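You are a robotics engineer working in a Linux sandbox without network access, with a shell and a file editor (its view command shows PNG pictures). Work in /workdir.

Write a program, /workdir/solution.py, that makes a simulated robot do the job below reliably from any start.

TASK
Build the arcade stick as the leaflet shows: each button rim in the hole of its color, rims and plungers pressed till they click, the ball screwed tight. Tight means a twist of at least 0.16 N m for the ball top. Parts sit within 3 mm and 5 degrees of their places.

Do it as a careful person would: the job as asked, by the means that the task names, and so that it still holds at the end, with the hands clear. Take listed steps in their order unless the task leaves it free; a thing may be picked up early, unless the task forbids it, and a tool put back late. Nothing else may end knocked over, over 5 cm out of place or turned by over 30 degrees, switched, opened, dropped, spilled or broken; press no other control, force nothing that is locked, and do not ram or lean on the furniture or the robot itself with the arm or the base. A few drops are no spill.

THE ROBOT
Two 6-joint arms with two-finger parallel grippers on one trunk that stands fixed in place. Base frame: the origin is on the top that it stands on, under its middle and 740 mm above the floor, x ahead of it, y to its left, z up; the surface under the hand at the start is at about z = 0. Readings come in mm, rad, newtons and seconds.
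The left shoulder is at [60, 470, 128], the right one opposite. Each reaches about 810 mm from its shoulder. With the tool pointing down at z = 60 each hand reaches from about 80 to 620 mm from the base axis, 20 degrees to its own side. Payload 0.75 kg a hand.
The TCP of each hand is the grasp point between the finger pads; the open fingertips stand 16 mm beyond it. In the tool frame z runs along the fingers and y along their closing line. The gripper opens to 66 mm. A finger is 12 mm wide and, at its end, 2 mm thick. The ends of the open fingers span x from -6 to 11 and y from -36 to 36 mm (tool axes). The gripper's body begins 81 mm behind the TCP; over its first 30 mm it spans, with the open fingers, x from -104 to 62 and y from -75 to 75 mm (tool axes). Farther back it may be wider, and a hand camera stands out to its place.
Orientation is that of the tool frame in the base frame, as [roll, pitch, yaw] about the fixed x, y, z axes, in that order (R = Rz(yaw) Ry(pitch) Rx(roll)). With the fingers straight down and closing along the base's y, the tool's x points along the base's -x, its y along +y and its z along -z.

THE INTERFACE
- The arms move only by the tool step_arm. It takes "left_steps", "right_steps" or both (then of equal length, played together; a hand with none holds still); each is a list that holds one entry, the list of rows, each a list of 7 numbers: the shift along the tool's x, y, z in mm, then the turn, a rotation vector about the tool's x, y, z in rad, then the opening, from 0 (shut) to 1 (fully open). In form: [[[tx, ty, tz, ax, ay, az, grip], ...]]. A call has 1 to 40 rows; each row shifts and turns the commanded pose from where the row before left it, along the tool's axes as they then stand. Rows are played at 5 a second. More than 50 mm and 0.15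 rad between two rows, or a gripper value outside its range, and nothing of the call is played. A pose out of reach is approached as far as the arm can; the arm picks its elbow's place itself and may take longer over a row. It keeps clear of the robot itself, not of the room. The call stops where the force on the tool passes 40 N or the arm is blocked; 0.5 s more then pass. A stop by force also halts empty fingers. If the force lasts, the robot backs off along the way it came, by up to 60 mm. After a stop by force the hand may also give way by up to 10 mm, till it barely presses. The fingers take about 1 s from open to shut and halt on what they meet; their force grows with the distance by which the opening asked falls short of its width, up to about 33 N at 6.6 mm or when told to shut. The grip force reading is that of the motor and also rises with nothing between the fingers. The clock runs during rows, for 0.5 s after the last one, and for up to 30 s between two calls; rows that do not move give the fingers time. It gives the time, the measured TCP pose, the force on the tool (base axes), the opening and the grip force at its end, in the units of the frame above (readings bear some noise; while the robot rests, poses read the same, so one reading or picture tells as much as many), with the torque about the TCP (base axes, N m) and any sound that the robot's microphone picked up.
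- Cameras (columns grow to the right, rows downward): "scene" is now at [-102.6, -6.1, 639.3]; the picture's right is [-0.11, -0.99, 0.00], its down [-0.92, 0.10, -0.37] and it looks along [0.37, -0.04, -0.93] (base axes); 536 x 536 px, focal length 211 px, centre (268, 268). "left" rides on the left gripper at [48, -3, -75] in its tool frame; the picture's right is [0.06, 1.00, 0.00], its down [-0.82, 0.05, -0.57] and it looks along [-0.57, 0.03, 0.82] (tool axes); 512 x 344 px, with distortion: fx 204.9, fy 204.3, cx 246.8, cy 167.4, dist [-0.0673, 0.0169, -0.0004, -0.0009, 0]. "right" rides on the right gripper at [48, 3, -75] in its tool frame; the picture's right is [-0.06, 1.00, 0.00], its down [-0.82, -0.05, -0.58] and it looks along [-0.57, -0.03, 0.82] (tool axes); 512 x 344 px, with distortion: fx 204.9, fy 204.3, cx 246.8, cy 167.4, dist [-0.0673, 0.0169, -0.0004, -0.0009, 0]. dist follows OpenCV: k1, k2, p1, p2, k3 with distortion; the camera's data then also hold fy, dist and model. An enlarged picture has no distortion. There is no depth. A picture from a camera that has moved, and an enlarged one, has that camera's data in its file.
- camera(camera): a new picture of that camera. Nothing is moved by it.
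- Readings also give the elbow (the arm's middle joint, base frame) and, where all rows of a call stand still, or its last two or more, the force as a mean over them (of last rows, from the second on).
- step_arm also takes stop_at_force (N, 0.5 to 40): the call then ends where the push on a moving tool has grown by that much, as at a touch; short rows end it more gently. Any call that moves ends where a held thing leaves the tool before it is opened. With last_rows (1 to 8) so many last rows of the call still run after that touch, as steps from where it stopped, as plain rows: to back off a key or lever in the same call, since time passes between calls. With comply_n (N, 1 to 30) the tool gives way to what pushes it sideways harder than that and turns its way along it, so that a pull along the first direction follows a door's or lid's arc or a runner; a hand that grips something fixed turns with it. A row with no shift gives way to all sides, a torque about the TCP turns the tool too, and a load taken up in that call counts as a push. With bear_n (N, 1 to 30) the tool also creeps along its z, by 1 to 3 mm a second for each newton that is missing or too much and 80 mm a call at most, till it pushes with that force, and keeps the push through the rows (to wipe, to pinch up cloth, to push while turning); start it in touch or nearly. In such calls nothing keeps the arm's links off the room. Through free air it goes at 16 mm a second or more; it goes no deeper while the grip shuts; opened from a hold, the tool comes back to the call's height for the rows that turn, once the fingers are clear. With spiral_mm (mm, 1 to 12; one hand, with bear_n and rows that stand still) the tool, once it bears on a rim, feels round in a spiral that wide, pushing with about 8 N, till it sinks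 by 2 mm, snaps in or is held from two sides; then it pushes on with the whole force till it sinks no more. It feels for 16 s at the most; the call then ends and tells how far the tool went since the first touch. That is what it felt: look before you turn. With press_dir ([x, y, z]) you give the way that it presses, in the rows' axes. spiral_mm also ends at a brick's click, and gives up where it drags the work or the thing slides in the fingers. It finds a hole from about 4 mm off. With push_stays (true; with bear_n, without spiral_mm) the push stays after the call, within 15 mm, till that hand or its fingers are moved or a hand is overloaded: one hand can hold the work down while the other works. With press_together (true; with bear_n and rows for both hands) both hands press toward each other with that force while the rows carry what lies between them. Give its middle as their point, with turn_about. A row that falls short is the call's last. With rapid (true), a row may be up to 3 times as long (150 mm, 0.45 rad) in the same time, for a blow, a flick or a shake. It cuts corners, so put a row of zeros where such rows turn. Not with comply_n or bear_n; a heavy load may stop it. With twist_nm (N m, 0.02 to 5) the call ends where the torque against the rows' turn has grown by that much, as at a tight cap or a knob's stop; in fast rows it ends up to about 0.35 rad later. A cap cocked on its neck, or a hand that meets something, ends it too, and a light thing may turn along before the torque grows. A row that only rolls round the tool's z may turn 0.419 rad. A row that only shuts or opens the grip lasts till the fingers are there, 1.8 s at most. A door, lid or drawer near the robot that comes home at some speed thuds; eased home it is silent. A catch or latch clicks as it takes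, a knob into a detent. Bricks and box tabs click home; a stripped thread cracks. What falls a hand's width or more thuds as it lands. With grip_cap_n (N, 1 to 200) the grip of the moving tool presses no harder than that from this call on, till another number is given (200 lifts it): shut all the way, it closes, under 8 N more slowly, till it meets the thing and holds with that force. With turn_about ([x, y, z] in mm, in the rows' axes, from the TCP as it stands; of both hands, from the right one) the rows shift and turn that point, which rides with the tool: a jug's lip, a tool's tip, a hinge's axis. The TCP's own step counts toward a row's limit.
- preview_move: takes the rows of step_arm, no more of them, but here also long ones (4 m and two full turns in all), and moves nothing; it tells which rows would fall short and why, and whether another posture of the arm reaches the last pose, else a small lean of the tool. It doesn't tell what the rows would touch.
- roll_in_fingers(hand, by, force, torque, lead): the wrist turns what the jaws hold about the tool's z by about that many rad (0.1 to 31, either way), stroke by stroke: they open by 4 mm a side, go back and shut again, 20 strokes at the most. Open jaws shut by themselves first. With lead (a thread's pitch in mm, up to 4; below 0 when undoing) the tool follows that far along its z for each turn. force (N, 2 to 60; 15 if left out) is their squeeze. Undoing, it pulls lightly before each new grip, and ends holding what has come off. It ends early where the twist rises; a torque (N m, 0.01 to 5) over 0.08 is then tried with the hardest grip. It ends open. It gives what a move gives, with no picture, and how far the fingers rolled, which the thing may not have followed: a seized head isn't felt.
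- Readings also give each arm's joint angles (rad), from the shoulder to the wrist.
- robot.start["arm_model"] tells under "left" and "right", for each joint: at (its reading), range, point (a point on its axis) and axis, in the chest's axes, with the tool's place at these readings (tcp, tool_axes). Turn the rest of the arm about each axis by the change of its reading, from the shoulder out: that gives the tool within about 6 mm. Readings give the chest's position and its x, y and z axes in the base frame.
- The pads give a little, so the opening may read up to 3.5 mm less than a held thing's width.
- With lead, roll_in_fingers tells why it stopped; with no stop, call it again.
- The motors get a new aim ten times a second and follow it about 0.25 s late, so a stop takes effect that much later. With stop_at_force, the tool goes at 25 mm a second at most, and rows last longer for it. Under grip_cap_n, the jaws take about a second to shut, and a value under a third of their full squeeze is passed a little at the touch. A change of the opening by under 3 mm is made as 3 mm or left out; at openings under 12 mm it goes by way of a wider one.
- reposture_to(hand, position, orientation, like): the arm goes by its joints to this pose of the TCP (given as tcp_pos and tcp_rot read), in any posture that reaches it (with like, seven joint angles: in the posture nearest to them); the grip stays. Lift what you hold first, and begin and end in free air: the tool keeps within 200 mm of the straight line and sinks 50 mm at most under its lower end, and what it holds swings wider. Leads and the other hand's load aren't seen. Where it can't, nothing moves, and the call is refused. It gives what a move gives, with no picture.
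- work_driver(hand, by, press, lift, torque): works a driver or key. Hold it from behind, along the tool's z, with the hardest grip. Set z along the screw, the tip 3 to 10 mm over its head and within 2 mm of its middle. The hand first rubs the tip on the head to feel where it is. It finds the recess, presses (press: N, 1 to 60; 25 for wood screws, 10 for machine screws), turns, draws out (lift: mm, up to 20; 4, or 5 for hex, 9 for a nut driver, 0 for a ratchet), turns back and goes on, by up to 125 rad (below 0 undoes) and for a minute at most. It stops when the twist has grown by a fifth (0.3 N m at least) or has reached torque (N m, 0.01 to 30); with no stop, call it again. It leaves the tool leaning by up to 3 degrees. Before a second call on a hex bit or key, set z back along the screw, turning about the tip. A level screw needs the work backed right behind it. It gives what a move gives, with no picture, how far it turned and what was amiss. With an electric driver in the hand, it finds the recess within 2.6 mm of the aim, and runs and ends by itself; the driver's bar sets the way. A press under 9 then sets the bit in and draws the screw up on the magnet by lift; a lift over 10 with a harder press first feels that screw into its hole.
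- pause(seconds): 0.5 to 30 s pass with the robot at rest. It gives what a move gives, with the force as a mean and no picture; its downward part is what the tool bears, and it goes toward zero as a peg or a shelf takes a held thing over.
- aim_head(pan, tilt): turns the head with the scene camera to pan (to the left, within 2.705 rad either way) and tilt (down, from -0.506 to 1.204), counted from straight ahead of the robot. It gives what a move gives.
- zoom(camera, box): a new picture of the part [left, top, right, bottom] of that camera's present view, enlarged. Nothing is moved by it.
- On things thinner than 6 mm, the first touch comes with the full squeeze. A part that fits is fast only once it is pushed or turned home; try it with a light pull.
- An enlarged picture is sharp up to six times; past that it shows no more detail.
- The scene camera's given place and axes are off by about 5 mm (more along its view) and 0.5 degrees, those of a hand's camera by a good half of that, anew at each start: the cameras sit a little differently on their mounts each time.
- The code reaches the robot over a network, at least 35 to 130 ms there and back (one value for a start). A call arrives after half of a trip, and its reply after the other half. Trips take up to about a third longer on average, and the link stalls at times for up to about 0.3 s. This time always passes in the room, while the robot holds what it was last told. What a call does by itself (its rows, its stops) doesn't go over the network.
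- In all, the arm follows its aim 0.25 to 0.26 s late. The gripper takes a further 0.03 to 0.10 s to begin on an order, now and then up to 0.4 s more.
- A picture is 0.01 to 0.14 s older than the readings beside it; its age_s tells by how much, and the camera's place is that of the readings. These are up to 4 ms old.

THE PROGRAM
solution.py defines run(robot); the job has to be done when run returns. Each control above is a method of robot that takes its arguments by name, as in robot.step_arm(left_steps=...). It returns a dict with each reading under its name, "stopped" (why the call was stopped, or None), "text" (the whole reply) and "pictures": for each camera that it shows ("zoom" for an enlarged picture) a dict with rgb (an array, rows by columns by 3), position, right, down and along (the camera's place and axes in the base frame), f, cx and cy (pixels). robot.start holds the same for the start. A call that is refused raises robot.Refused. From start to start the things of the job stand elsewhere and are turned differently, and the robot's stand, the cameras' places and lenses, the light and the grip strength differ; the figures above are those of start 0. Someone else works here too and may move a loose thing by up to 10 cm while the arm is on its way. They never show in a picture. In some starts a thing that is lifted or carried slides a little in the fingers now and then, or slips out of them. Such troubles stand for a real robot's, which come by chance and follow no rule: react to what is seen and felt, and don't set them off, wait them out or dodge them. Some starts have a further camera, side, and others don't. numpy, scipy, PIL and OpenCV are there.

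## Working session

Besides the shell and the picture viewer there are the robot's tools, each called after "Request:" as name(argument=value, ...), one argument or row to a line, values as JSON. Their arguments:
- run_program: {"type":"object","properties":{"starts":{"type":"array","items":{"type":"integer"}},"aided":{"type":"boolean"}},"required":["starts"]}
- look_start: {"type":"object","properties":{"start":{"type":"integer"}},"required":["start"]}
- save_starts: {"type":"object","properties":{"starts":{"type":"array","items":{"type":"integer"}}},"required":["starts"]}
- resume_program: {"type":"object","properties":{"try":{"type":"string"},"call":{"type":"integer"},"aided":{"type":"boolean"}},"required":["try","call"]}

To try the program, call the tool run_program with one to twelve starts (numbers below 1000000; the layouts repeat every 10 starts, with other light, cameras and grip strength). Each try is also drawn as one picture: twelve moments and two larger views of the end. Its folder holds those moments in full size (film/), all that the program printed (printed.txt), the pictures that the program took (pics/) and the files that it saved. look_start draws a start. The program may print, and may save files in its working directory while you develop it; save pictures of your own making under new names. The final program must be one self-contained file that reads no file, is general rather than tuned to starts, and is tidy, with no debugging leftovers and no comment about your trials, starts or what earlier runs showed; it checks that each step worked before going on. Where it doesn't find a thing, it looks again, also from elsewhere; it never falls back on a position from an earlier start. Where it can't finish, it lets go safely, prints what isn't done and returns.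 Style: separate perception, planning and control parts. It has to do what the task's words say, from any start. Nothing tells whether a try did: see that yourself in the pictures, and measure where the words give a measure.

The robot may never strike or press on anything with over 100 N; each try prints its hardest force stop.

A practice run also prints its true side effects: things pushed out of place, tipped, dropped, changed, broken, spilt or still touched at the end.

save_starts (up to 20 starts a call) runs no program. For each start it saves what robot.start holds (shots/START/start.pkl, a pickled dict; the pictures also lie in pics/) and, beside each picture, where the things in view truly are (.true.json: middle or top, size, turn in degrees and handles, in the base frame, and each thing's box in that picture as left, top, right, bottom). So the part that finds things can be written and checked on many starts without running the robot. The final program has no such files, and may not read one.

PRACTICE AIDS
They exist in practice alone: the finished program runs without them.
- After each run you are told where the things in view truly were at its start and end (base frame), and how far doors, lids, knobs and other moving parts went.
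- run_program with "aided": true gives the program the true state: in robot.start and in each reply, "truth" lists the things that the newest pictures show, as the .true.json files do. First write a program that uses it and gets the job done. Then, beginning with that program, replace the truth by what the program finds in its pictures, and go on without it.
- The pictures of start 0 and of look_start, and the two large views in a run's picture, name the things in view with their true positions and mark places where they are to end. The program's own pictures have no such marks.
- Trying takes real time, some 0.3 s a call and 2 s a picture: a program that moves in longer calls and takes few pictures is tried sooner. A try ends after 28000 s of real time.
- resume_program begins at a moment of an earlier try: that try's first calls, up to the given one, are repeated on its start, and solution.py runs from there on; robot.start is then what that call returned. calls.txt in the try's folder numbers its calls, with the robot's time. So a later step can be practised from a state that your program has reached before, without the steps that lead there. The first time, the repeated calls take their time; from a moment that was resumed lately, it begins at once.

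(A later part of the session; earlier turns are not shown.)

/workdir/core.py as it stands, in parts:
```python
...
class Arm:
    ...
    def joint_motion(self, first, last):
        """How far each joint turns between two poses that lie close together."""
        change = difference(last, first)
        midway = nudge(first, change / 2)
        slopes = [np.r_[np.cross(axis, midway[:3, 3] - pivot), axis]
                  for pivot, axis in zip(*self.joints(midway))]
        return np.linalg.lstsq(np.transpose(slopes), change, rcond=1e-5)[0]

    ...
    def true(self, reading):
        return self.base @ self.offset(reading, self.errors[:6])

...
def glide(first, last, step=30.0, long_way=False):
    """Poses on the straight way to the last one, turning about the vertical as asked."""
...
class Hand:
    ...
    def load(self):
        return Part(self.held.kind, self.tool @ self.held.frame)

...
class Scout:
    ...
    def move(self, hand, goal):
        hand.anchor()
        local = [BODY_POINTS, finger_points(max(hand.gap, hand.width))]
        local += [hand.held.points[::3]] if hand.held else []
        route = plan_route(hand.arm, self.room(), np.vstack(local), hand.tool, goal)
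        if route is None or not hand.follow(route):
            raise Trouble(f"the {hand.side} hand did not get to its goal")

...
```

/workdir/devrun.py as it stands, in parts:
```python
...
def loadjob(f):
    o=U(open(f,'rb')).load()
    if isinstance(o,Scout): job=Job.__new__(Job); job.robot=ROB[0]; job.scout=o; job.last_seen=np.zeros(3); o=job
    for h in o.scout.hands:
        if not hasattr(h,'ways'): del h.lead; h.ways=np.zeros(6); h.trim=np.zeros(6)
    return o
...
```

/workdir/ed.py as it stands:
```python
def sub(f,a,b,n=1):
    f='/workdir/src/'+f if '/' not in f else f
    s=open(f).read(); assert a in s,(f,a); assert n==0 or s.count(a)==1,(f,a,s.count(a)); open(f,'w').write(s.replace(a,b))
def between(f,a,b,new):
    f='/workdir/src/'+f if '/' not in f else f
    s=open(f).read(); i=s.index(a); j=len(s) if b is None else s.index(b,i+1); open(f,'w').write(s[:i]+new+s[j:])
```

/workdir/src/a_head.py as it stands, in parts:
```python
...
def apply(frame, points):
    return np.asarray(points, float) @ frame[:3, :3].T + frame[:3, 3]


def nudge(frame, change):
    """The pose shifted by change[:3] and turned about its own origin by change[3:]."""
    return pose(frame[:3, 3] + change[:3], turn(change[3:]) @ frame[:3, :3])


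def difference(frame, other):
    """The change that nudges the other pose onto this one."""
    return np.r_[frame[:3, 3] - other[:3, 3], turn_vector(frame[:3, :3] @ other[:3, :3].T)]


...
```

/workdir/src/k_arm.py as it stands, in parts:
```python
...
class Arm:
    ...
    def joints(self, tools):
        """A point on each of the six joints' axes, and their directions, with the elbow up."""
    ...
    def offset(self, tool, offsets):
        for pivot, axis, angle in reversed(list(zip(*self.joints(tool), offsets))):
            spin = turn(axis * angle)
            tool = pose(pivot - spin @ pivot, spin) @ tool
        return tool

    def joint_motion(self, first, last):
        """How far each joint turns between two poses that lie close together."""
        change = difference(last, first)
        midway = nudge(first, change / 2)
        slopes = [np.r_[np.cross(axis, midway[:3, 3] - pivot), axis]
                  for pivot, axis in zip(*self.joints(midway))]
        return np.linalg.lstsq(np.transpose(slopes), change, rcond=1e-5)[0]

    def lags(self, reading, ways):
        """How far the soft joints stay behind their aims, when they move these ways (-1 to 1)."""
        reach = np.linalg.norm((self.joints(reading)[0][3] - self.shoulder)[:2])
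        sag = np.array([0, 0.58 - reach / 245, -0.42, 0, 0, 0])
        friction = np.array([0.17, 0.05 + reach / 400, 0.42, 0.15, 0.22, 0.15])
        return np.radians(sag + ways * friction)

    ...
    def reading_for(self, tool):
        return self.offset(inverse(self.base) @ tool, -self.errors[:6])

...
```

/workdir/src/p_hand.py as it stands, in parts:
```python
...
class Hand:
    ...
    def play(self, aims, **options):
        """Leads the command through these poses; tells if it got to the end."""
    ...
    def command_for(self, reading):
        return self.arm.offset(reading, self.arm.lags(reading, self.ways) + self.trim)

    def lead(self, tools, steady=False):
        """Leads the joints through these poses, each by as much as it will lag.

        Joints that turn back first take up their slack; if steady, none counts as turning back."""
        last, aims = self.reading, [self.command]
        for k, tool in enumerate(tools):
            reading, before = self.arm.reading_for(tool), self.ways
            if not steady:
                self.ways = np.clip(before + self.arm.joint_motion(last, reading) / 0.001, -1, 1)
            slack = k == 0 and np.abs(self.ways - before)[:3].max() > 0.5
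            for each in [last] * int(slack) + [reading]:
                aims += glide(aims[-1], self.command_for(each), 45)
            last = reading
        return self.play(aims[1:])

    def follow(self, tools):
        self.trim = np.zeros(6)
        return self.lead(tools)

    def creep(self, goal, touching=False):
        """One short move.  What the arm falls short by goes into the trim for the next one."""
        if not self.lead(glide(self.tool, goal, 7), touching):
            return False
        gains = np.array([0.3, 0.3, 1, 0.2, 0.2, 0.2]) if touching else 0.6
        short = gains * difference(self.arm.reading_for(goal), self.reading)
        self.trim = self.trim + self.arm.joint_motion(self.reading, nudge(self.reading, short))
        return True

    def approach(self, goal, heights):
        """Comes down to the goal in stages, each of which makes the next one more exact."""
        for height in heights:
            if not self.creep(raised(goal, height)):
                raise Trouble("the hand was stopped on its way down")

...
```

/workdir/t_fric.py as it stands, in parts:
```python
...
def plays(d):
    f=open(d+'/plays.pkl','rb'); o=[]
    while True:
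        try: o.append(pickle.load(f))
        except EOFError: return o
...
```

```bash
cd /workdir && cat devrun.py mk.py build.sh ed.py; cat solution.py | tail -40; ls runs; ls runs/020_start0 runs/019_start0
```

```text
"""Dev harness: logging, drawing and state saving around core.py"""
import sys, os, pickle, time, traceback
import core
from core import *
from dev import extra
np.set_printoptions(suppress=True,precision=1,linewidth=170)
DEG=np.array([1,1,1,57.3,57.3,57.3])
class R:
    def __init__(s,robot,n=0): s.r=robot; s.n=n; s.start=robot.start; s.Refused=robot.Refused; s.t=0
    def __getattr__(s,name):
        fn=getattr(s.r,name)
        def g(**kw):
            try: r=fn(**kw)
            except s.Refused as e: print('REFUSED',name,e); raise
            s.n+=1; s.t=r.get('time',s.t); x=extra(r) if name!='zoom' else ('heard' in r['text'] and r['text'][-80:])
            if x and name!='reposture_to' or r.get('stopped'): print(f'  [{s.n}] {name}:',r.get('stopped') or '',x)
            return r
        return g
ROB=[None]; T0=time.time()
def wrapf(obj,name,after):
    fn=getattr(obj,name)
    def g(*a,**k):
        r=fn(*a,**k); after(r,*a,**k); return r
    setattr(obj,name,g)
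def draw(view,part,tag,guess=None):
    im=np.ascontiguousarray(view.rgb.astype(np.uint8)[:,:,::-1])
    for p,c in ((guess,(255,0,255)),(part,(0,255,0))):
        if p is not None:
            for u in view.project(apply(p.frame,outline(view,p.kind,p.frame)[0])): cv2.circle(im,(int(u[0]*4-2),int(u[1]*4-2)),4,c,-1,cv2.LINE_AA,2)
    n=f'v{ROB[0].n:04d}_{tag}'.replace(' ','_'); os.makedirs('v',exist_ok=True); cv2.imwrite(f'v/{n}.jpg',im)
    d=dict(view.__dict__); d['steps']={}; d['rgb']=view.rgb.astype(np.uint8)
    pickle.dump((d,[(p.kind.name,p.frame) if p is not None else None for p in (part,guess)]),open(f'v/{n}.pkl','wb'))
def hook():
    def idf(r,view,hull,kinds,level):
        p,sc=r; print(f'  [{ROB[0].n}] identify',kinds[0].color,'->',p and p.kind.name,round(sc,2),p and p.middle,p and p.frame[:3,2]); draw(view,p,'id_'+kinds[0].color)
    wrapf(core,'identify',idf)
    def cal(r,s,case,sight):
        if len(sight)>=7: e=s.errors; print('  cal',np.round(r,2).tolist(),np.degrees(e[:6]),e[6:9],e[12:15],np.degrees(e[15:]).round(2).tolist())
    wrapf(Arm,'calibrate',cal)
    fp=core.fit_part
    def fit_part(view,part,freedom,reach):
        r=fp(view,part,freedom,reach); who=sys._getframe(1).f_code.co_name
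        if who!='identify':
            T=view.camera; print(f'  [{ROB[0].n}] {who} fit',part.kind.name,round(r[1],2),'moved',difference(r[0].frame,part.frame)*DEG,'mid',r[0].middle); draw(view,r[0],who,part)
        return r
    core.fit_part=fit_part
    def fc(r,view,guess,*a,**k):
        if len(a)==0: print(f'  [{ROB[0].n}] case',r[1],'moved',difference(r[0],guess)*DEG)
    wrapf(core,'fit_case',fc)
    def ch(m,s,step): print(f'== [{ROB[0].n}] t={ROB[0].t:.0f}/{time.time()-T0:.0f}',step,'from',m.part.middle,m.part.frame[:3,2],'arm',s.scout.arms.index(m.arm),'final' if m.final else f'via {m.goal.middle} {m.goal.frame[:3,2]}','cost',round(m.cost,1),'pick z',m.pick[:3,2].round(2).tolist(),'place z',m.place[:3,2].round(2).tolist())
    wrapf(Job,'choose',ch)
    wrapf(Job,'see_held',lambda r,s,h:print('   held',h.held.frame[:3,3],(h.held.frame[:3,2]*57.3),'w',h.width))
    wrapf(Hand,'set_gap',lambda r,h,g:print(f'   [{ROB[0].n}] gap',round(g,1),'->',h.width,h.tool[:3,3]))
    wrapf(Hand,'sink',lambda r,h,g,give,**k:print(f'   [{ROB[0].n}] sink rest',round(r,1)))
    LOG=open('plays.pkl','wb')
    def pl(r,h,aims,**k): pickle.dump((ROB[0].n,h.side,h.command,h.reading,h.adrift,h.force,np.array(h.reply[h.side+'_joint angles']),len(aims),h.held is not None),LOG); LOG.flush()
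    wrapf(Hand,'play',pl)
    wrapf(Hand,'rise',lambda r,h,z:print(f'   [{ROB[0].n}] rise',z,h.tool[:3,3]))
    wrapf(Scout,'move',lambda r,s,h,g:print(f' [{ROB[0].n}] t={ROB[0].t:.0f}/{time.time()-T0:.0f} move',h.side,g[:3,3],'off',difference(h.tool,g)*DEG))
    wrapf(Hand,'creep',lambda r,h,g,touching=False:print(f'   [{ROB[0].n}] creep{"T"*int(touching)} z={g[2,3]:.1f}',difference(h.tool,g)*DEG,'trim',np.degrees(h.trim[:3]),'F',h.force))
class P(pickle.Pickler):
    def persistent_id(s,o):
        if isinstance(o,R): return 'robot'
        if isinstance(o,Kind): return 'K%d'%KINDS.index(o)
        if isinstance(o,Step): return 'S%d'%STEPS.index(o)
class U(pickle.Unpickler):
    def persistent_load(s,i): return ROB[0] if i=='robot' else (KINDS if i[0]=='K' else STEPS)[int(i[1:])]
def save(job,tag):
    os.makedirs('st',exist_ok=True); P(open(f'st/{ROB[0].n}.pkl','wb')).dump(job); print('SAVED',tag,'at call',ROB[0].n)
def loadjob(f):
    o=U(open(f,'rb')).load()
    if isinstance(o,Scout): job=Job.__new__(Job); job.robot=ROB[0]; job.scout=o; job.last_seen=np.zeros(3); o=job
    for h in o.scout.hands:
        if not hasattr(h,'ways'): del h.lead; h.ways=np.zeros(6); h.trim=np.zeros(6)
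    return o
def loadview(f):
    d,ps=pickle.load(open(f,'rb')); v=View.__new__(View); v.__dict__.update(d); v.rgb=v.rgb.astype(np.float32)
    return v,*[p and Part([k for k in KINDS if k.name==p[0]][0],p[1]) for p in ps]
def begin(robot,n=0):
    sys.stdout=open('out.txt','w',buffering=1); ROB[0]=R(robot,n); hook(); return ROB[0]
def bmap(b,f='map.png'):
    im=np.dstack([b.covered*160,b.bare*160,(b.clutter().map>0)*200]).astype(np.uint8)
    im[b.room().map>0]//=2; im[b.room().map>0]+=80
    cv2.imwrite(f,im[100:475,50:750][::-1,::-1])
import sys
# mk.py state steps
open('/workdir/solution.py','w').write(f'''import sys; sys.path.insert(0,'/workdir')
from devrun import *
STATE='{sys.argv[1]}'; WHICH={sys.argv[2]}
def run(robot):
    r=begin(robot,int(STATE.split('/')[-1][:-4]))
    try:
        job=loadjob('/workdir/'+STATE)
        for k in WHICH:
            job.do(STEPS[k]); save(job,str(STEPS[k]))
    except Exception: traceback.print_exc(file=sys.stdout)
''')
#!/bin/bash
cd /workdir; cat src/[a-y]_*.py > core.py
def sub(f,a,b,n=1):
    f='/workdir/src/'+f if '/' not in f else f
    s=open(f).read(); assert a in s,(f,a); assert n==0 or s.count(a)==1,(f,a,s.count(a)); open(f,'w').write(s.replace(a,b))
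def between(f,a,b,new):
    f='/workdir/src/'+f if '/' not in f else f
    s=open(f).read(); i=s.index(a); j=len(s) if b is None else s.index(b,i+1); open(f,'w').write(s[:i]+new+s[j:])
import sys; sys.path.insert(0,'/workdir')
from devrun import *
STATE='runs/019_start0/st/430.pkl'
def run(robot):
    r=begin(robot,430)
    try:
        job=loadjob('/workdir/'+STATE); step=STEPS[-1]
        move=job.choose(step); hand=job.hand_of(move.arm); job.pick(hand,move)
        job.scout.travel(hand, raised(move.place, step.entry - step.drop + 42))
        hand.approach(move.place, [step.entry - step.drop + 28])
        save(job,'hover')
        seat=job.line_up(hand,step,move.place)
        hand.sink(seat,3); save(job,'on'); print('seat',seat[:3,3]); hand.look_at(hand.load.middle,40)
        for by in (3.1,6.3,31,31):
            hand.note(r.roll_in_fingers(hand=hand.side,by=by,lead=1.0,torque=0.2)); print(hand.tool[:3,3],hand.width,hand.force,hand.reply[hand.side+'_ft_torque'],hand.reply[hand.side+'_joint angles'],hand.reply['time'])
            hand.look_at(hand.load.middle,40)
            if 'twist' in hand.reply['text'] or hand.reply['stopped']: break
        print(hand.reply['text'])
    except Exception: traceback.print_exc(file=sys.stdout)
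002_start1
003_start0
004_start3
004_start5
005_start0
006_start0
007_start15
007_start2
007_start4
008_start4
009_start0
009_start2
009_start4
010_start0
011_start0
012_start20
012_start21
012_start22
012_start23
012_start24
012_start25
012_start27
012_start28
012_start29
012_start6
014_start0
014_start1
014_start3
014_start6
015_start0
016_start0
017_start0
018_start0
019_start0
020_start0
runs/019_start0:
calls.txt
film
film.png
out.txt
pics
plays.pkl
printed.txt
solution.py
st
v

runs/020_start0:
calls.txt
film
film.png
out.txt
pics
plays.pkl
printed.txt
solution.py
st
v
```

```bash
cd /workdir && cat runs/020_start0/out.txt; cat runs/020_start0/printed.txt | head -50; cat dev.py; tail -30 runs/020_start0/calls.txt | cut -c1-200
```

```text
== [430] t=0/339 ball on the shaft from [ 362.  -484.8   16.3] [0. 0. 1.] arm 1 final cost 1.6 pick z [0.0, 0.0, -1.0] place z [0.0, 0.0, -1.0]
 [431] t=547/342 move right [ 362.  -484.8   74.2] off [-0.8 -0.  -1.1 -0.1  0.1  0.1]
   [432] creep z=62.2 [ 0.1 -0.5 -1.6 -0.1  0.3  0. ] trim [-0.  -0.2  0.1] F [ 1.2 -0.3  5.9]
  [433] identify red -> ball 0.97 [ 362.3 -484.5   15.8] [0. 0. 1.]
   [434] creep z=47.7 [-0.3  0.2 -0.7  0.3 -0.1  0.1] trim [ 0.1 -0.2 -0. ] F [1.3 1.  5.3]
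   [435] creep z=35.7 [-0.6 -0.9  0.1  0.   0.2  0.2] trim [ 0.2 -0.2 -0. ] F [ 2.  -1.   5.4]
   [436] creep z=27.7 [ 0.1 -0.8 -0.1 -0.  -0.1 -0.3] trim [ 0.3 -0.2 -0. ] F [ 1.5 -0.2  6. ]
   [437] creep z=21.7 [-0.1  0.5  0.1 -0.  -0.3  0.1] trim [ 0.2 -0.1 -0.2] F [ 1.8 -1.3  6.1]
   [439] gap 0 -> 32.0 [ 362.2 -484.2   21.7]
   [440] rise 52.0 [ 362.1 -485.    71.5]
 [441] t=561/355 move right [179.1  30.6 158.1] off [ 0.   0.8 -3.7 -0.2  0.1 -0. ]
   [442] creep z=144.1 [-1.   1.1  1.5  0.1  0.1  0.1] trim [-0.1 -0.1  0.4] F [ 6.7 22.6  4.3]
SAVED hover at call 442
  [443] see_held fit ball 1.0 moved [-0.4  0.   1.7  0.   0.   0. ] mid [177.7  31.8 141.4]
   held [ 0.2  0.4 20.4] [ -0.3  -0.  -57.3] w 32.0
  [444] case 78 moved [ 0.5  2.  -1.1 -1.8  0.3  0. ]
   [445] creep z=126.4 [ 0.5  0.3 -2.4  0.  -0.1  0.1] trim [-0.1 -0.2  0.2] F [ -4.8 -16.6  -2.8]
   [446] creep z=118.4 [ 0.3 -0.9 -2.8 -0.2 -0.1 -0. ] trim [-0.1 -0.1 -0.2] F [2.4 5.9 8.5]
  [447] see_held fit ball 1.0 moved [-0.1 -0.4  0.1  0.   0.   0. ] mid [180.1  33.1 111.5]
   held [ 0.5  0.4 20.3] [ -0.3  -0.  -57.3] w 32.0
  [448] case 74 moved [-0.3 -0.1  0.1 -2.3  0.2 -0.1]
   [449] creep z=114.6 [ 0.7 -1.3  1.2  0.2  0.  -0.3] trim [ 0.   0.2 -0.6] F [ -5.6 -20.7  -4.7]
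   [450] creep z=112.1 [ 0.5 -0.7  3.5  0.3 -0.1 -0. ] trim [ 0.1  0.5 -0.7] F [ -5.  -17.6  -1.3]
   [451] creep z=113.1 [0.8 1.  2.8 0.3 0.  0.1] trim [ 0.1  0.5 -0.5] F [ -3.1 -15.2   1. ]
   [452] creepT z=113.3 [ 0.7  1.1  2.5 -0.   0.   0.1] trim [0.1 0.5 0.1] F [-1.3 -7.7  3.6]
   [452] sink rest 16.2
SAVED on at call 452
seat [180.1  35.2  99.6]
  [454] roll_in_fingers: the grip shut on nothing fingers rolled: 2.618 | strokes: 2 | stopped: the grip shut on nothing
[182.8  35.7 119.5] 0.0 [ -3.4 -10.8  -4.9] [0.28, -0.18, 0.0] [1.304, 0.646, 0.0, 0.948, 0.038, 1.593, 3.06] 591.5
time: 591.5
left_tcp_pos: [353.0, 476.7, 199.8]
left_tcp_rot: [3.063, 0.008, -3.14]
left_ft_force: [0.5, -0.2, 0.2]
left_mean force: [0.0, 0.16, 0.04]
left_ft_torque: [-0.01, 0.0, 0.0]
left_gripper_width: 42.6
left_grip_force: 0.0
left_joint angles: [0.031, -0.216, 0.0, 1.904, -0.08, 1.449, 0.042]
left_elbow: [54.1, 469.9, 434.2]
right_tcp_pos: [189.3, 32.6, 125.2]
right_tcp_rot: [-3.1, 0.044, 1.386]
right_ft_force: [-3.4, -10.8, -4.9]
right_mean force: [-3.35, -11.95, -4.36]
right_ft_torque: [0.28, -0.18, 0.0]
right_gripper_width: 0.0
right_grip_force: 21.0
right_joint angles: [1.304, 0.646, 0.0, 0.948, 0.038, 1.593, 3.06]
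right_elbow: [119.9, -249.9, 332.0]
chest position: [-0.1, -0.0, 127.9]
chest axes: [[1.0, 0.0, 0.0], [0.0, 1.0, 0.0], [0.0, 0.0, 1.0]]
head pan, tilt: [-0.106, 1.192]
fingers rolled: 2.618
strokes: 2
stopped: the grip shut on nothing
import numpy as np, cv2, os, sys, time, pickle
from scipy.spatial.transform import Rotation as Rot
np.set_printoptions(suppress=True,precision=2,linewidth=170)
class Log:
    def __init__(s,robot):
        s.r=robot; s.n=0; s.start=robot.start; s.last=dict(robot.start); s.f=open('log.pkl','wb'); s.Refused=robot.Refused
        s.dump('start',{},robot.start)
    def dump(s,name,kw,r):
        d={k:v for k,v in r.items() if k!='pictures'}
        d['pictures']={c:{k:v for k,v in p.items() if k!='rgb'} for c,p in r.get('pictures',{}).items()}
        pickle.dump(dict(n=s.n,name=name,kw=kw,r=d,state={k:v for k,v in s.last.items() if k not in('pictures','arm_model','text','truth')},wall=time.time()),s.f); s.f.flush()
    def __getattr__(s,name):
        fn=getattr(s.r,name)
        def g(**kw):
            r=fn(**kw); s.n+=1
            s.last.update({k:v for k,v in r.items() if k!='pictures'})
            s.dump(name,kw,r); return r
        return g
def load(d):
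    out=[]
    with open(d+'/log.pkl','rb') as f:
        while True:
            try: out.append(pickle.load(f))
            except EOFError: return out
def down(yaw=0,lean=0,roll=0):
    # yaw: azimuth of camera look direction; lean>0: fingers point along the look direction
    return Rot.from_euler('z',yaw).as_matrix()@Rot.from_euler('y',-lean).as_matrix()@Rot.from_euler('x',roll).as_matrix()@np.diag([-1.,1,-1])
class Arm:
    def __init__(s,r,side):
        s.r=r; s.side=side; s.p,s.R=s.read(); s.g=s.r.last[side+'_gripper_width']/66
        s.g=min(1,s.g)
    def read(s):
        l=s.r.last
        return np.array(l[s.side+'_tcp_pos'],float),Rot.from_euler('xyz',l[s.side+'_tcp_rot']).as_matrix()
    def rows(s,p,R,step=30,turn=0.12,n=None):
        p=np.array(p,float); w=Rot.from_matrix(s.R.T@R).as_rotvec()
        if n is None: n=int(max(1,np.ceil(np.linalg.norm(p-s.p)/step),np.ceil(np.linalg.norm(w)/turn)))
        rows=[]; Rc=s.R
        for i in range(n):
            rows.append([*map(float,Rc.T@(p-s.p)/n),*map(float,w/n),float(s.g)]); Rc=Rc@Rot.from_rotvec(w/n).as_matrix()
        s.p=p; s.R=R; return rows
    def go(s,p,R=None,step=30,turn=0.12,still=0,n=None,**kw):
        rows=s.rows(p,s.R if R is None else R,step,turn,n)+[[0,0,0,0,0,0,float(s.g)]]*still
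        r=s.r.step_arm(**{s.side+'_steps':[rows]},**kw)
        q,Q=s.read()
        print(s.r.n,s.side,'cmd',s.p,'err',q-s.p,np.degrees(Rot.from_matrix(Q@s.R.T).as_rotvec()),'F',r[s.side+'_ft_force'],'w',r[s.side+'_gripper_width'],r['stopped'] or '',extra(r))
        return r
    def grip(s,g,n=1,**kw):
        s.g=g
        return s.go(s.p,n=n,**kw)
def extra(r):
    return ' | '.join(l for l in r['text'].split('\n') if not l.startswith(('time','left_','right_','chest','head pan','left joints allow','right joints allow','truth','stops so far')))[:600]
def proj(p,P):
    d=np.array(P,float)-p['position']
    return np.array([p['cx']+p['f']*d@p['right']/(d@p['along']),p['cy']+p['f']*d@p['down']/(d@p['along'])])
426 537.6 s step_arm
427 538.3 s step_arm
428 539.1 s step_arm
429 540.0 s step_arm
430 541.9 s step_arm
431 547.2 s step_arm
432 548.2 s step_arm
433 548.2 s zoom
434 549.5 s step_arm
435 550.6 s step_arm
436 551.6 s step_arm
437 552.3 s step_arm
438 553.1 s step_arm
439 554.2 s step_arm
440 556.2 s step_arm
441 561.2 s step_arm
442 562.3 s step_arm
443 562.4 s zoom
444 562.5 s zoom
445 564.0 s step_arm
446 564.9 s step_arm
447 565.0 s zoom
448 565.0 s zoom
449 566.0 s step_arm
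450 566.8 s step_arm
451 567.5 s step_arm
452 568.3 s step_arm
453 568.3 s zoom
454 591.5 s roll_in_fingers
455 591.6 s zoom
```

View /workdir/start0/pics/000_scene.png

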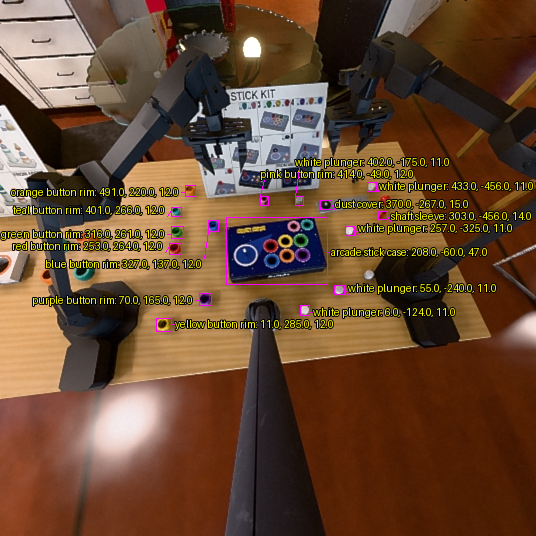

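```bash
cd /workdir && ls runs/020_start0/pics | tail -12; ls runs/020_start0/v; cat tile.py; python3 tile.py a.png 2 1 $(ls runs/020_start0/pics/*zoom*.png | tail -4)
```

```text
486_zoom.json
486_zoom.png
487_zoom.json
487_zoom.png
490_zoom.json
490_zoom.png
491_zoom.json
491_zoom.png
496_zoom.json
496_zoom.png
499_zoom.json
499_zoom.png
v0433_id_red.jpg
v0433_id_red.pkl
v0443_see_held.jpg
v0443_see_held.pkl
v0447_see_held.jpg
v0447_see_held.pkl
import sys,cv2,numpy as np,glob
# usage: tile.py out cols scale files...
out=sys.argv[1]; cols=int(sys.argv[2]); sc=float(sys.argv[3]); fs=sys.argv[4:]
ims=[]
for f in fs:
    im=cv2.imread(f); im=cv2.resize(im,None,fx=sc,fy=sc,interpolation=cv2.INTER_AREA if sc<1 else cv2.INTER_CUBIC)
    cv2.putText(im,f.split('/')[-1][:-4],(3,14),0,0.45,(0,255,0),1); ims.append(im)
h=max(i.shape[0] for i in ims); w=max(i.shape[1] for i in ims)
rows=(len(ims)+cols-1)//cols
M=np.zeros((rows*h,cols*w,3),np.uint8)
for k,i in enumerate(ims): M[k//cols*h:k//cols*h+i.shape[0],k%cols*w:k%cols*w+i.shape[1]]=i
cv2.imwrite(out,M)
```

View /workdir/a.png

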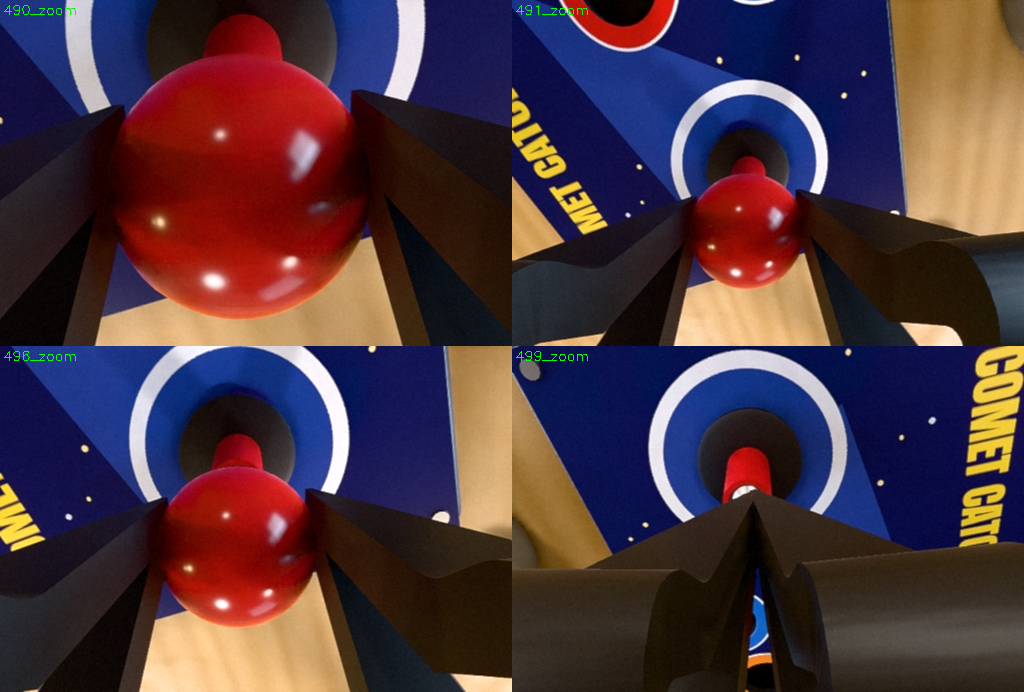

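```bash
cd /workdir && cat > t_j.py <<'E'
import sys; from devrun import *
ROB[0]=None
class D: pass
job=loadjob(sys.argv[2]); arms={h.side:h.arm for h in job.scout.hands}
L=[];f=open(sys.argv[1]+'/plays.pkl','rb')
while True:
    try:L.append(pickle.load(f))
    except EOFError:break
a,b=int(sys.argv[3]),int(sys.argv[4]); last={}
np.set_printoptions(precision=2,floatmode='fixed',sign=' ')
for n,side,cmd,rd,adrift,F,q,rows,held in L:
    arm=arms[side]
    if side in last and a<=n<=b:
        c0,r0=last[side]
        print(n,side[0],'rows',rows,'z %.1f'%arm.true(rd)[2,3],'dcmd',np.degrees(arm.joint_motion(c0,cmd))[:5],'dq',np.degrees(arm.joint_motion(r0,rd))[:5],'lag',np.degrees(arm.joint_motion(rd,cmd))[:5],'Fz',F[2])
    last[side]=(cmd,rd)
E
./build.sh; python3 t_j.py runs/020_start0 runs/019_start0/st/430.pkl 430 455; echo; python3 t_j.py runs/019_start0 runs/019_start0/st/430.pkl 365 430
```

```text
432 r rows 2 z 60.6 dcmd [ 0.01  1.31  1.13  0.23 -2.44] dq [-0.03  1.63  0.86 -0.08 -2.32] lag [-0.17 -0.22  0.09  0.24 -0.23] Fz 5.9
434 r rows 3 z 47.0 dcmd [ 0.24  1.52  1.26  0.18 -2.95] dq [-0.08  1.38  1.45  0.51 -3.17] lag [ 0.15 -0.08 -0.11 -0.10 -0.02] Fz 5.3
435 r rows 3 z 35.8 dcmd [ 0.25  1.51  0.84 -0.50 -2.33] dq [-0.06  1.51  0.74 -0.29 -2.03] lag [ 0.45 -0.08 -0.01 -0.30 -0.32] Fz 5.4
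436 r rows 2 z 27.6 dcmd [ 0.13  1.06  0.59 -0.02 -1.76] dq [ 0.08  1.06  0.62 -0.07 -1.93] lag [ 0.50 -0.08 -0.04 -0.25 -0.15] Fz 6.0
437 r rows 1 z 21.8 dcmd [ 0.08  0.83  0.39  0.13 -1.18] dq [ 0.22  0.62  0.66  0.05 -1.56] lag [ 0.36  0.13 -0.31 -0.18  0.23] Fz 6.1
438 r rows 1 z 21.6 dcmd [-0.36 -0.80 -0.11  0.18 -0.23] dq [ 0.02  0.01  0.04  0.00 -0.05] lag [-0.02 -0.68 -0.46 -0.00  0.05] Fz 0.7
439 r rows 1 z 21.7 dcmd [ 0.00  0.00  0.00  0.00  0.00] dq [-0.05  0.00 -0.03 -0.00  0.03] lag [ 0.04 -0.69 -0.42 -0.00  0.02] Fz 0.0
440 r rows 7 z 71.5 dcmd [-0.14 -7.19 -4.67 -0.11 10.85] dq [-0.13 -6.34 -3.83 -0.09  9.90] lag [ 0.03 -1.53 -1.26 -0.01  0.97] Fz -8.6
441 r rows 22 z 154.4 dcmd [ 85.07  41.48 -64.31   0.71  23.64] dq [ 84.55  40.43 -65.35   0.47  24.83] lag [ 0.16 -0.54 -0.92  0.09  0.48] Fz -7.0
442 r rows 3 z 145.6 dcmd [ 0.01 -2.74  3.64 -0.08 -3.17] dq [ 0.11 -0.26  2.13  0.04 -2.11] lag [ 0.06 -3.02  0.58 -0.03 -0.58] Fz 4.3
445 r rows 4 z 124.1 dcmd [-0.19  5.01 -1.37 -0.39 -0.36] dq [-0.05  2.38 -0.00 -0.34 -0.92] lag [-0.08 -0.39 -0.79 -0.08 -0.01] Fz -2.8
446 r rows 2 z 115.6 dcmd [ 0.01  0.04  2.03  0.37 -1.20] dq [ 0.01 -0.05  1.71 -0.04 -1.49] lag [-0.08 -0.30 -0.47  0.34  0.28] Fz 8.5
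449 r rows 2 z 115.9 dcmd [ 0.30  0.69 -1.66 -0.26  0.94] dq [-0.00  0.20 -0.40  0.01  0.31] lag [ 0.23  0.20 -1.72  0.06  0.91] Fz -4.7
450 r rows 1 z 115.6 dcmd [ 0.08  0.36 -0.00 -0.20 -0.47] dq [ 0.05  0.06 -0.04 -0.07 -0.12] lag [ 0.26  0.50 -1.68 -0.07  0.56] Fz -1.3
451 r rows 1 z 115.8 dcmd [ 0.05  0.29 -0.29  0.00  0.45] dq [-0.02  0.45 -0.84  0.11  0.39] lag [ 0.33  0.34 -1.13 -0.17  0.62] Fz 1.0
452 r rows 1 z 115.8 dcmd [ 0.06  0.02  0.23 -0.06 -0.06] dq [ 0.05  0.34 -0.59 -0.10  0.60] lag [ 0.34  0.02 -0.31 -0.14 -0.03] Fz 3.6

365 r rows 3 z 113.4 dcmd [ 0.33  0.28  1.12  0.12 -1.41] dq [-0.00  0.03  1.39  0.07 -1.47] lag [ 0.18  0.07 -0.31  0.46 -0.06] Fz 5.0
368 r rows 2 z 108.8 dcmd [ 0.37  0.61 -1.17 -0.82  0.59] dq [ 0.36  1.05 -0.90 -0.37  0.35] lag [ 0.19 -0.37 -0.59  0.01  0.18] Fz -3.9
369 r rows 2 z 109.1 dcmd [-0.06 -2.64  1.44 -0.06 -0.97] dq [-0.04 -0.52  0.81  0.06 -0.43] lag [ 0.17 -2.49  0.04 -0.11 -0.36] Fz 1.1
370 r rows 2 z 105.0 dcmd [ 0.06  2.72 -0.04 -0.10 -0.14] dq [ 0.05  0.05  0.72  0.02 -0.86] lag [ 0.18  0.18 -0.72 -0.23  0.35] Fz 5.7
371 r rows 2 z 101.4 dcmd [-0.11  0.32 -0.72 -0.09 -0.29] dq [ 0.02  0.78 -0.63 -0.28  0.09] lag [ 0.05 -0.29 -0.81 -0.03 -0.03] Fz -1.8
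372 r rows 2 z 100.6 dcmd [-0.15 -2.60  1.52  0.39 -0.67] dq [-0.03 -0.56  1.11  0.01 -0.89] lag [-0.08 -2.33 -0.40  0.34  0.20] Fz 0.2
373 r rows 2 z 96.6 dcmd [-0.06  2.79 -0.91  0.08  0.17] dq [-0.05  0.72 -0.43  0.19  0.01] lag [-0.09 -0.26 -0.88  0.23  0.36] Fz -1.4
374 r rows 2 z 95.3 dcmd [ 0.13 -2.55  1.46 -0.13 -0.84] dq [-0.04 -0.21  0.63  0.12 -0.55] lag [ 0.08 -2.60 -0.04 -0.01  0.07] Fz -0.2
375 r rows 2 z 90.4 dcmd [ 0.21  2.65  0.21 -0.28 -0.26] dq [ 0.04  0.48  0.13 -0.03 -0.10] lag [ 0.25 -0.43  0.04 -0.26 -0.08] Fz 2.2
376 r rows 2 z 88.5 dcmd [ 0.03 -1.99  0.62 -0.05 -0.91] dq [-0.04 -0.05  0.46 -0.02 -0.56] lag [ 0.32 -2.36  0.19 -0.29 -0.42] Fz 0.9
377 r rows 2 z 85.7 dcmd [ 0.05  1.34  0.33 -0.04 -0.55] dq [ 0.19  0.00  0.54 -0.17 -0.73] lag [ 0.17 -1.03 -0.02 -0.16 -0.24] Fz 3.8
378 r rows 2 z 83.2 dcmd [-0.38  0.95  0.22  0.38 -0.44] dq [-0.05  0.10  0.32  0.01 -0.43] lag [-0.16 -0.19 -0.12  0.21 -0.25] Fz 3.7
379 r rows 1 z 79.5 dcmd [-0.06  0.19  0.17  0.08 -0.40] dq [-0.04  0.42  0.02  0.01 -0.45] lag [-0.18 -0.41  0.03  0.27 -0.20] Fz 3.9
380 r rows 1 z 77.8 dcmd [-0.01  0.10  0.43  0.08 -0.56] dq [-0.07 -0.05  0.46  0.21 -0.61] lag [-0.12 -0.26  0.00  0.14 -0.16] Fz 5.2
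381 r rows 2 z 75.7 dcmd [ 0.19  0.14  0.18 -0.23 -0.23] dq [-0.01  0.04  0.36  0.04 -0.46] lag [ 0.08 -0.15 -0.18 -0.13  0.07] Fz 4.5
382 r rows 2 z 71.1 dcmd [ 0.23  0.21  0.10 -0.16 -0.18] dq [ 0.19  0.31  0.34 -0.31 -0.32] lag [ 0.12 -0.26 -0.42  0.01  0.21] Fz -0.4
383 r rows 2 z 69.3 dcmd [-0.41  0.25  0.26  0.45 -0.57] dq [-0.34  0.23  0.02  0.69 -0.38] lag [ 0.05 -0.24 -0.18 -0.23  0.03] Fz 5.6
384 r rows 2 z 68.4 dcmd [ 0.48  0.11  0.24 -0.56 -0.35] dq [ 0.21  0.11 -0.06 -0.59  0.01] lag [ 0.32 -0.24  0.11 -0.21 -0.33] Fz 8.2
385 r rows 1 z 68.4 dcmd [ 0.01  0.03  0.25  0.39 -0.31] dq [ 0.05 -0.04  0.09 -0.12 -0.12] lag [ 0.27 -0.17  0.28  0.29 -0.52] Fz 12.8
386 r rows 1 z 68.4 dcmd [-0.02  0.05  0.18  0.15 -0.21] dq [ 0.00  0.00  0.00  0.00  0.00] lag [ 0.25 -0.12  0.45  0.45 -0.73] Fz 14.8
387 r rows 1 z 68.3 dcmd [-0.00  0.11  0.23  0.06 -0.33] dq [-0.11 -0.11  0.22  0.29 -0.28] lag [ 0.35  0.10  0.46  0.22 -0.78] Fz 17.0
388 r rows 1 z 68.4 dcmd [-0.35 -1.51 -0.88 -0.22  0.78] dq [-0.06  0.05 -0.09  0.11  0.11] lag [ 0.06 -1.46 -0.33 -0.11 -0.11] Fz -1.1
389 r rows 1 z 68.6 dcmd [ 0.00  0.00  0.00  0.00  0.00] dq [ 0.04 -0.05  0.04 -0.11 -0.06] lag [ 0.02 -1.41 -0.37  0.00 -0.06] Fz -0.8
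390 r rows 7 z 123.5 dcmd [-0.24 -3.79 -6.45 -0.42  8.75] dq [-0.11 -2.80 -6.03 -0.59  8.17] lag [-0.11 -2.39 -0.81  0.17  0.52] Fz -7.8
391 r rows 22 z 79.3 dcmd [-73.25 -36.32  56.30  -3.07   3.74] dq [-73.18 -39.17  56.20  -2.21   3.03] lag [ 0.09 -0.21 -0.03 -0.19  0.03] Fz 5.9
392 r rows 3 z 68.3 dcmd [ 0.26  1.36  1.23 -0.08 -2.59] dq [ 0.01  1.27  1.10  0.07 -2.32] lag [ 0.34 -0.12  0.10 -0.34 -0.24] Fz 5.9
394 r rows 2 z 55.6 dcmd [-0.04  1.40  1.45 -0.12 -2.98] dq [ 0.21  1.18  1.57 -0.30 -3.19] lag [ 0.09  0.10 -0.02 -0.16 -0.03] Fz 5.5
395 r rows 3 z 43.6 dcmd [-0.44  1.65  0.99  0.38 -2.51] dq [-0.31  1.59  1.09  0.36 -2.41] lag [-0.03  0.16 -0.12 -0.14 -0.13] Fz 6.8
396 r rows 3 z 36.2 dcmd [ 0.43  1.19  0.56 -0.43 -1.78] dq [ 0.22  1.08  0.54 -0.44 -1.76] lag [ 0.18  0.26 -0.10 -0.12 -0.16] Fz 6.3
397 r rows 2 z 29.1 dcmd [-0.24  0.96  0.43  0.45 -1.35] dq [ 0.05  1.32  0.20  0.03 -1.41] lag [-0.11 -0.10  0.14  0.30 -0.10] Fz 5.8
398 r rows 1 z 28.8 dcmd [ 0.11 -0.45 -0.56 -0.30  0.10] dq [-0.07  0.02  0.03  0.15 -0.06] lag [ 0.07 -0.57 -0.45 -0.15  0.06] Fz 1.4
399 r rows 1 z 29.0 dcmd [ 0.00  0.00  0.00  0.00  0.00] dq [ 0.10  0.01 -0.04 -0.12  0.03] lag [-0.03 -0.58 -0.41 -0.03  0.02] Fz 1.5
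400 r rows 7 z 79.5 dcmd [-0.12 -7.40 -5.10 -0.18 11.55] dq [-0.42 -6.69 -4.36  0.06 10.81] lag [ 0.27 -1.29 -1.15 -0.26  0.76] Fz -8.3
401 r rows 22 z 164.8 dcmd [ 73.39  39.22 -60.99   2.82   4.08] dq [ 73.81  38.21 -61.64   1.51   4.61] lag [ 0.19 -0.30 -0.60  0.06  0.11] Fz -6.4
402 r rows 3 z 148.6 dcmd [ 0.01 -0.35  3.29  0.33 -3.02] dq [ 0.01  0.04  3.02  0.07 -2.91] lag [ 0.20 -0.69 -0.34  0.31 -0.00] Fz 6.6
405 r rows 3 z 134.0 dcmd [ 0.15  2.12  0.25 -0.64 -0.77] dq [ 0.08  1.37  0.47 -0.06 -0.91] lag [ 0.27  0.06 -0.57 -0.26  0.13] Fz 2.9
406 r rows 2 z 126.1 dcmd [ 0.06  0.35  0.98 -0.11 -1.27] dq [ 0.02  0.45  0.78 -0.22 -1.22] lag [ 0.31 -0.03 -0.37 -0.15  0.09] Fz 5.8
409 r rows 1 z 121.4 dcmd [-0.10  0.06  0.58  0.47 -0.53] dq [ 0.07  0.10  0.71 -0.10 -0.62] lag [ 0.14 -0.07 -0.50  0.42  0.18] Fz 5.2
410 r rows 2 z 119.6 dcmd [-0.29  0.05  0.28  0.18 -0.36] dq [-0.15  0.14  0.11  0.35 -0.06] lag [ 0.01 -0.16 -0.33  0.25 -0.12] Fz 2.5
411 r rows 2 z 118.4 dcmd [ 0.26 -0.24  0.46 -0.16 -0.63] dq [-0.01  0.05  0.17  0.12 -0.42] lag [ 0.27 -0.45 -0.04 -0.04 -0.33] Fz 5.1
412 r rows 1 z 116.1 dcmd [ 0.12 -0.42  0.37 -0.27 -0.39] dq [ 0.21 -0.02  0.45 -0.22 -0.45] lag [ 0.18 -0.85 -0.12 -0.09 -0.28] Fz 5.3
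413 r rows 2 z 112.2 dcmd [-0.42  0.77  0.34  0.18 -0.43] dq [-0.10  0.19  0.44 -0.05 -0.46] lag [-0.13 -0.27 -0.22  0.14 -0.25] Fz 4.2
414 r rows 1 z 110.0 dcmd [-0.01  0.08  0.48  0.23 -0.67] dq [-0.03  0.03  0.41  0.13 -0.82] lag [-0.12 -0.22 -0.15  0.25 -0.10] Fz 6.0
415 r rows 1 z 107.3 dcmd [ 0.01  0.09  0.31 -0.01 -0.28] dq [ 0.01  0.06  0.40 -0.03 -0.23] lag [-0.12 -0.20 -0.25  0.27 -0.15] Fz 4.7
416 r rows 1 z 105.8 dcmd [-0.02  0.12  0.30  0.03 -0.44] dq [ 0.02 -0.05  0.38 -0.03 -0.48] lag [-0.15 -0.02 -0.34  0.33 -0.12] Fz 4.8
417 r rows 1 z 103.0 dcmd [-0.01  0.17  0.11  0.04 -0.22] dq [ 0.03  0.29  0.05 -0.01 -0.22] lag [-0.20 -0.14 -0.27  0.37 -0.12] Fz 4.1
418 r rows 1 z 101.0 dcmd [-0.03  0.09  0.36  0.05 -0.46] dq [-0.04  0.01  0.38  0.02 -0.52] lag [-0.18 -0.05 -0.30  0.41 -0.05] Fz 4.7
419 r rows 1 z 98.7 dcmd [-0.00  0.13  0.23  0.04 -0.29] dq [ 0.00  0.18  0.14  0.01 -0.32] lag [-0.19 -0.11 -0.21  0.44 -0.02] Fz 5.2
420 r rows 1 z 95.7 dcmd [-0.00  0.09  0.32  0.04 -0.34] dq [-0.21  0.20  0.26  0.56 -0.27] lag [ 0.02 -0.22 -0.14 -0.07 -0.09] Fz 6.0
421 r rows 2 z 92.5 dcmd [ 0.47  0.06  0.41 -0.58 -0.51] dq [ 0.20  0.06  0.50 -0.36 -0.65] lag [ 0.29 -0.22 -0.23 -0.30  0.05] Fz 5.9
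422 r rows 1 z 89.4 dcmd [ 0.01  0.12  0.33 -0.06 -0.44] dq [ 0.03  0.14  0.36 -0.05 -0.40] lag [ 0.27 -0.24 -0.26 -0.31  0.01] Fz 4.2
423 r rows 1 z 86.5 dcmd [-0.06  0.13  0.32 -0.02 -0.50] dq [-0.02  0.27  0.12  0.05 -0.23] lag [ 0.23 -0.37 -0.06 -0.38 -0.26] Fz 3.4
424 r rows 1 z 84.6 dcmd [ 0.04  0.05  0.43 -0.05 -0.62] dq [ 0.03 -0.14  0.65 -0.06 -0.94] lag [ 0.24 -0.19 -0.28 -0.37  0.06] Fz 13.1
425 r rows 1 z 84.5 dcmd [-0.08  0.20  0.12 -0.01 -0.19] dq [ 0.03 -0.07  0.13 -0.07 -0.17] lag [ 0.13  0.08 -0.29 -0.31  0.05] Fz 14.7
426 r rows 1 z 84.5 dcmd [-0.03  0.19 -0.03  0.03  0.03] dq [ 0.08 -0.03  0.04 -0.20 -0.06] lag [ 0.02  0.30 -0.36 -0.09  0.13] Fz 6.5
427 r rows 1 z 84.5 dcmd [-0.03  0.17  0.20  0.06 -0.29] dq [ 0.00  0.00  0.00  0.00  0.00] lag [-0.01  0.47 -0.16 -0.03 -0.16] Fz 13.7
428 r rows 1 z 84.6 dcmd [ 0.01 -1.89 -0.26  0.03  0.16] dq [-0.01  0.00 -0.02  0.00  0.02] lag [ 0.01 -1.43 -0.40 -0.00 -0.02] Fz -1.6
429 r rows 1 z 84.7 dcmd [ 0.00  0.00  0.00  0.00  0.00] dq [-0.01  0.00 -0.02  0.00  0.02] lag [ 0.02 -1.43 -0.38 -0.00 -0.04] Fz -0.8
430 r rows 7 z 138.1 dcmd [-0.24 -3.25 -7.25 -0.31  9.01] dq [-0.25 -2.40 -6.32 -0.08  8.26] lag [ 0.04 -2.27 -1.32 -0.23  0.72] Fz -7.9
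```

```bash
cd /workdir && python3 - <<'E'
from ed import *
sub('a_head.py','from scipy.spatial.transform','from scipy.optimize import lsq_linear\nfrom scipy.spatial.transform')
between('k_arm.py','    def joint_motion','    def lags','''    def slopes(self, tool, point):
        """How the turn of each joint shifts a point that rides with the tool, and turns it."""
        return np.transpose([np.r_[np.cross(axis, point - pivot), axis]
                             for pivot, axis in zip(*self.joints(tool))])

    def joint_motion(self, first, last):
        """How far each joint turns between two poses that lie close together."""
        change = difference(last, first)
        midway = nudge(first, change / 2)
        return np.linalg.lstsq(self.slopes(midway, midway[:3, 3]), change, rcond=1e-5)[0]

    def onward(self, tool, goal, ways):
        """The pose nearest to the goal that the three big joints reach without turning back.

        The wrist makes up for them; where that would lean the hand much, it is the goal itself."""
        weights = np.array([6, 6, 1, 90, 90, 30])
        whole = self.joint_motion(tool, goal)
        big = np.arange(6) < 3
        bounds = (np.where(big & (ways > 0.5), -whole, -np.inf),
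                  np.where(big & (ways < -0.5), -whole, np.inf))
        fit = lsq_linear(weights[:, None] * self.slopes(goal, apply(goal, [0, 0, 22])),
                         np.zeros(6), bounds, method="bvls")
        return self.offset(goal, fit.x) if np.linalg.norm(fit.fun) < 2.4 else goal

''')
between('p_hand.py','    def lead(','    def approach','''    def lead(self, tools, steady=False):
        """Leads the joints through these poses, each by as much as it will lag.

        Joints that turn back first take up their slack; if steady, none counts as turning back."""
        last, aims = self.reading, [self.command]
        for k, tool in enumerate(tools):
            reading, before = self.arm.reading_for(tool), self.ways
            if not steady:
                self.ways = np.clip(before + self.arm.joint_motion(last, reading) / 0.001, -1, 1)
            turned = np.abs(self.ways - before) > 1
            self.trim = self.trim * ~turned
            for each in [last] * int(k == 0 and turned[:3].any()) + [reading]:
                aims += glide(aims[-1], self.command_for(each), 45)
            last = reading
        return self.play(aims[1:])

    def follow(self, tools):
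        self.trim = np.zeros(6)
        return self.lead(tools)

    def creep(self, goal, touching=False):
        """One short move.  What the arm falls short by goes into the trim for the next one."""
        aim = self.arm.onward(self.reading, self.arm.reading_for(goal), self.ways)
        if not self.lead(glide(self.tool, self.arm.true(aim), 7), touching):
            return False
        gains = np.array([0.3, 0.3, 1, 0.2, 0.2, 0.2]) if touching else 0.6
        short = gains * difference(aim, self.reading)
        self.trim = self.trim + self.arm.joint_motion(self.reading, nudge(self.reading, short))
        return True

''')
E
./build.sh; cat truth.py | head -30; python3 - <<'E'
import pickle
f=open('/workdir/runs/020_start0/plays.pkl','rb')
while True:
    try: r=pickle.load(f); print(r[0],r[6])
    except EOFError: break
E
```

```text
import json,glob,numpy as np
def things(s):
    out=[]
    for f in glob.glob(f'/workdir/shots/{s}/pics/*.true.json'):
        d=json.load(open(f)); d=d if isinstance(d,list) else d.get('things',d)
        for t in d:
            if not any(o['name']==t['name'] and np.linalg.norm(np.subtract(o['centre'],t['centre']))<8 for o in out): out.append(t)
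    return out
if __name__=='__main__':
    for s in (0,20,10):
        print(s,[(t['name'][:9],t['centre'][:2]) for t in sorted(things(s),key=lambda t:(t['name'],t['centre']))])
    names={}
    for s in range(20):
        for t in things(s): names.setdefault(t['name'],[]).append((s,t['centre'],t['size'],t['yaw']))
    for n,v in names.items():
        print(n,len(v),v[0])
431 [-0.068 -0.03   0.     2.15   0.04   1.035 -0.026]
432 [-7.000e-02 -2.000e-03  0.000e+00  2.164e+00  4.000e-02  9.950e-01
 -2.400e-02]
434 [-0.07   0.024  0.     2.189  0.047  0.941 -0.031]
435 [-0.072  0.051  0.     2.203  0.042  0.904 -0.03 ]
436 [-0.07   0.068  0.     2.213  0.042  0.873 -0.021]
437 [-0.066  0.08   0.     2.224  0.042  0.845 -0.023]
438 [-0.066  0.08   0.     2.224  0.042  0.843 -0.023]
439 [-0.066  0.08   0.     2.224  0.042  0.843 -0.023]
440 [-0.07  -0.031  0.     2.159  0.042  1.016 -0.024]
441 [1.304 0.583 0.    0.941 0.049 1.623 0.042]
442 [1.307 0.579 0.    0.976 0.049 1.588 0.044]
445 [1.306 0.62  0.    0.979 0.042 1.569 0.04 ]
446 [1.306 0.62  0.    1.009 0.042 1.545 0.044]
449 [1.306 0.623 0.    1.002 0.042 1.55  0.049]
450 [1.307 0.625 0.    0.998 0.042 1.55  0.044]
451 [1.307 0.632 0.    0.984 0.042 1.555 0.04 ]
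452 [1.307 0.637 0.    0.977 0.042 1.564 0.042]
```

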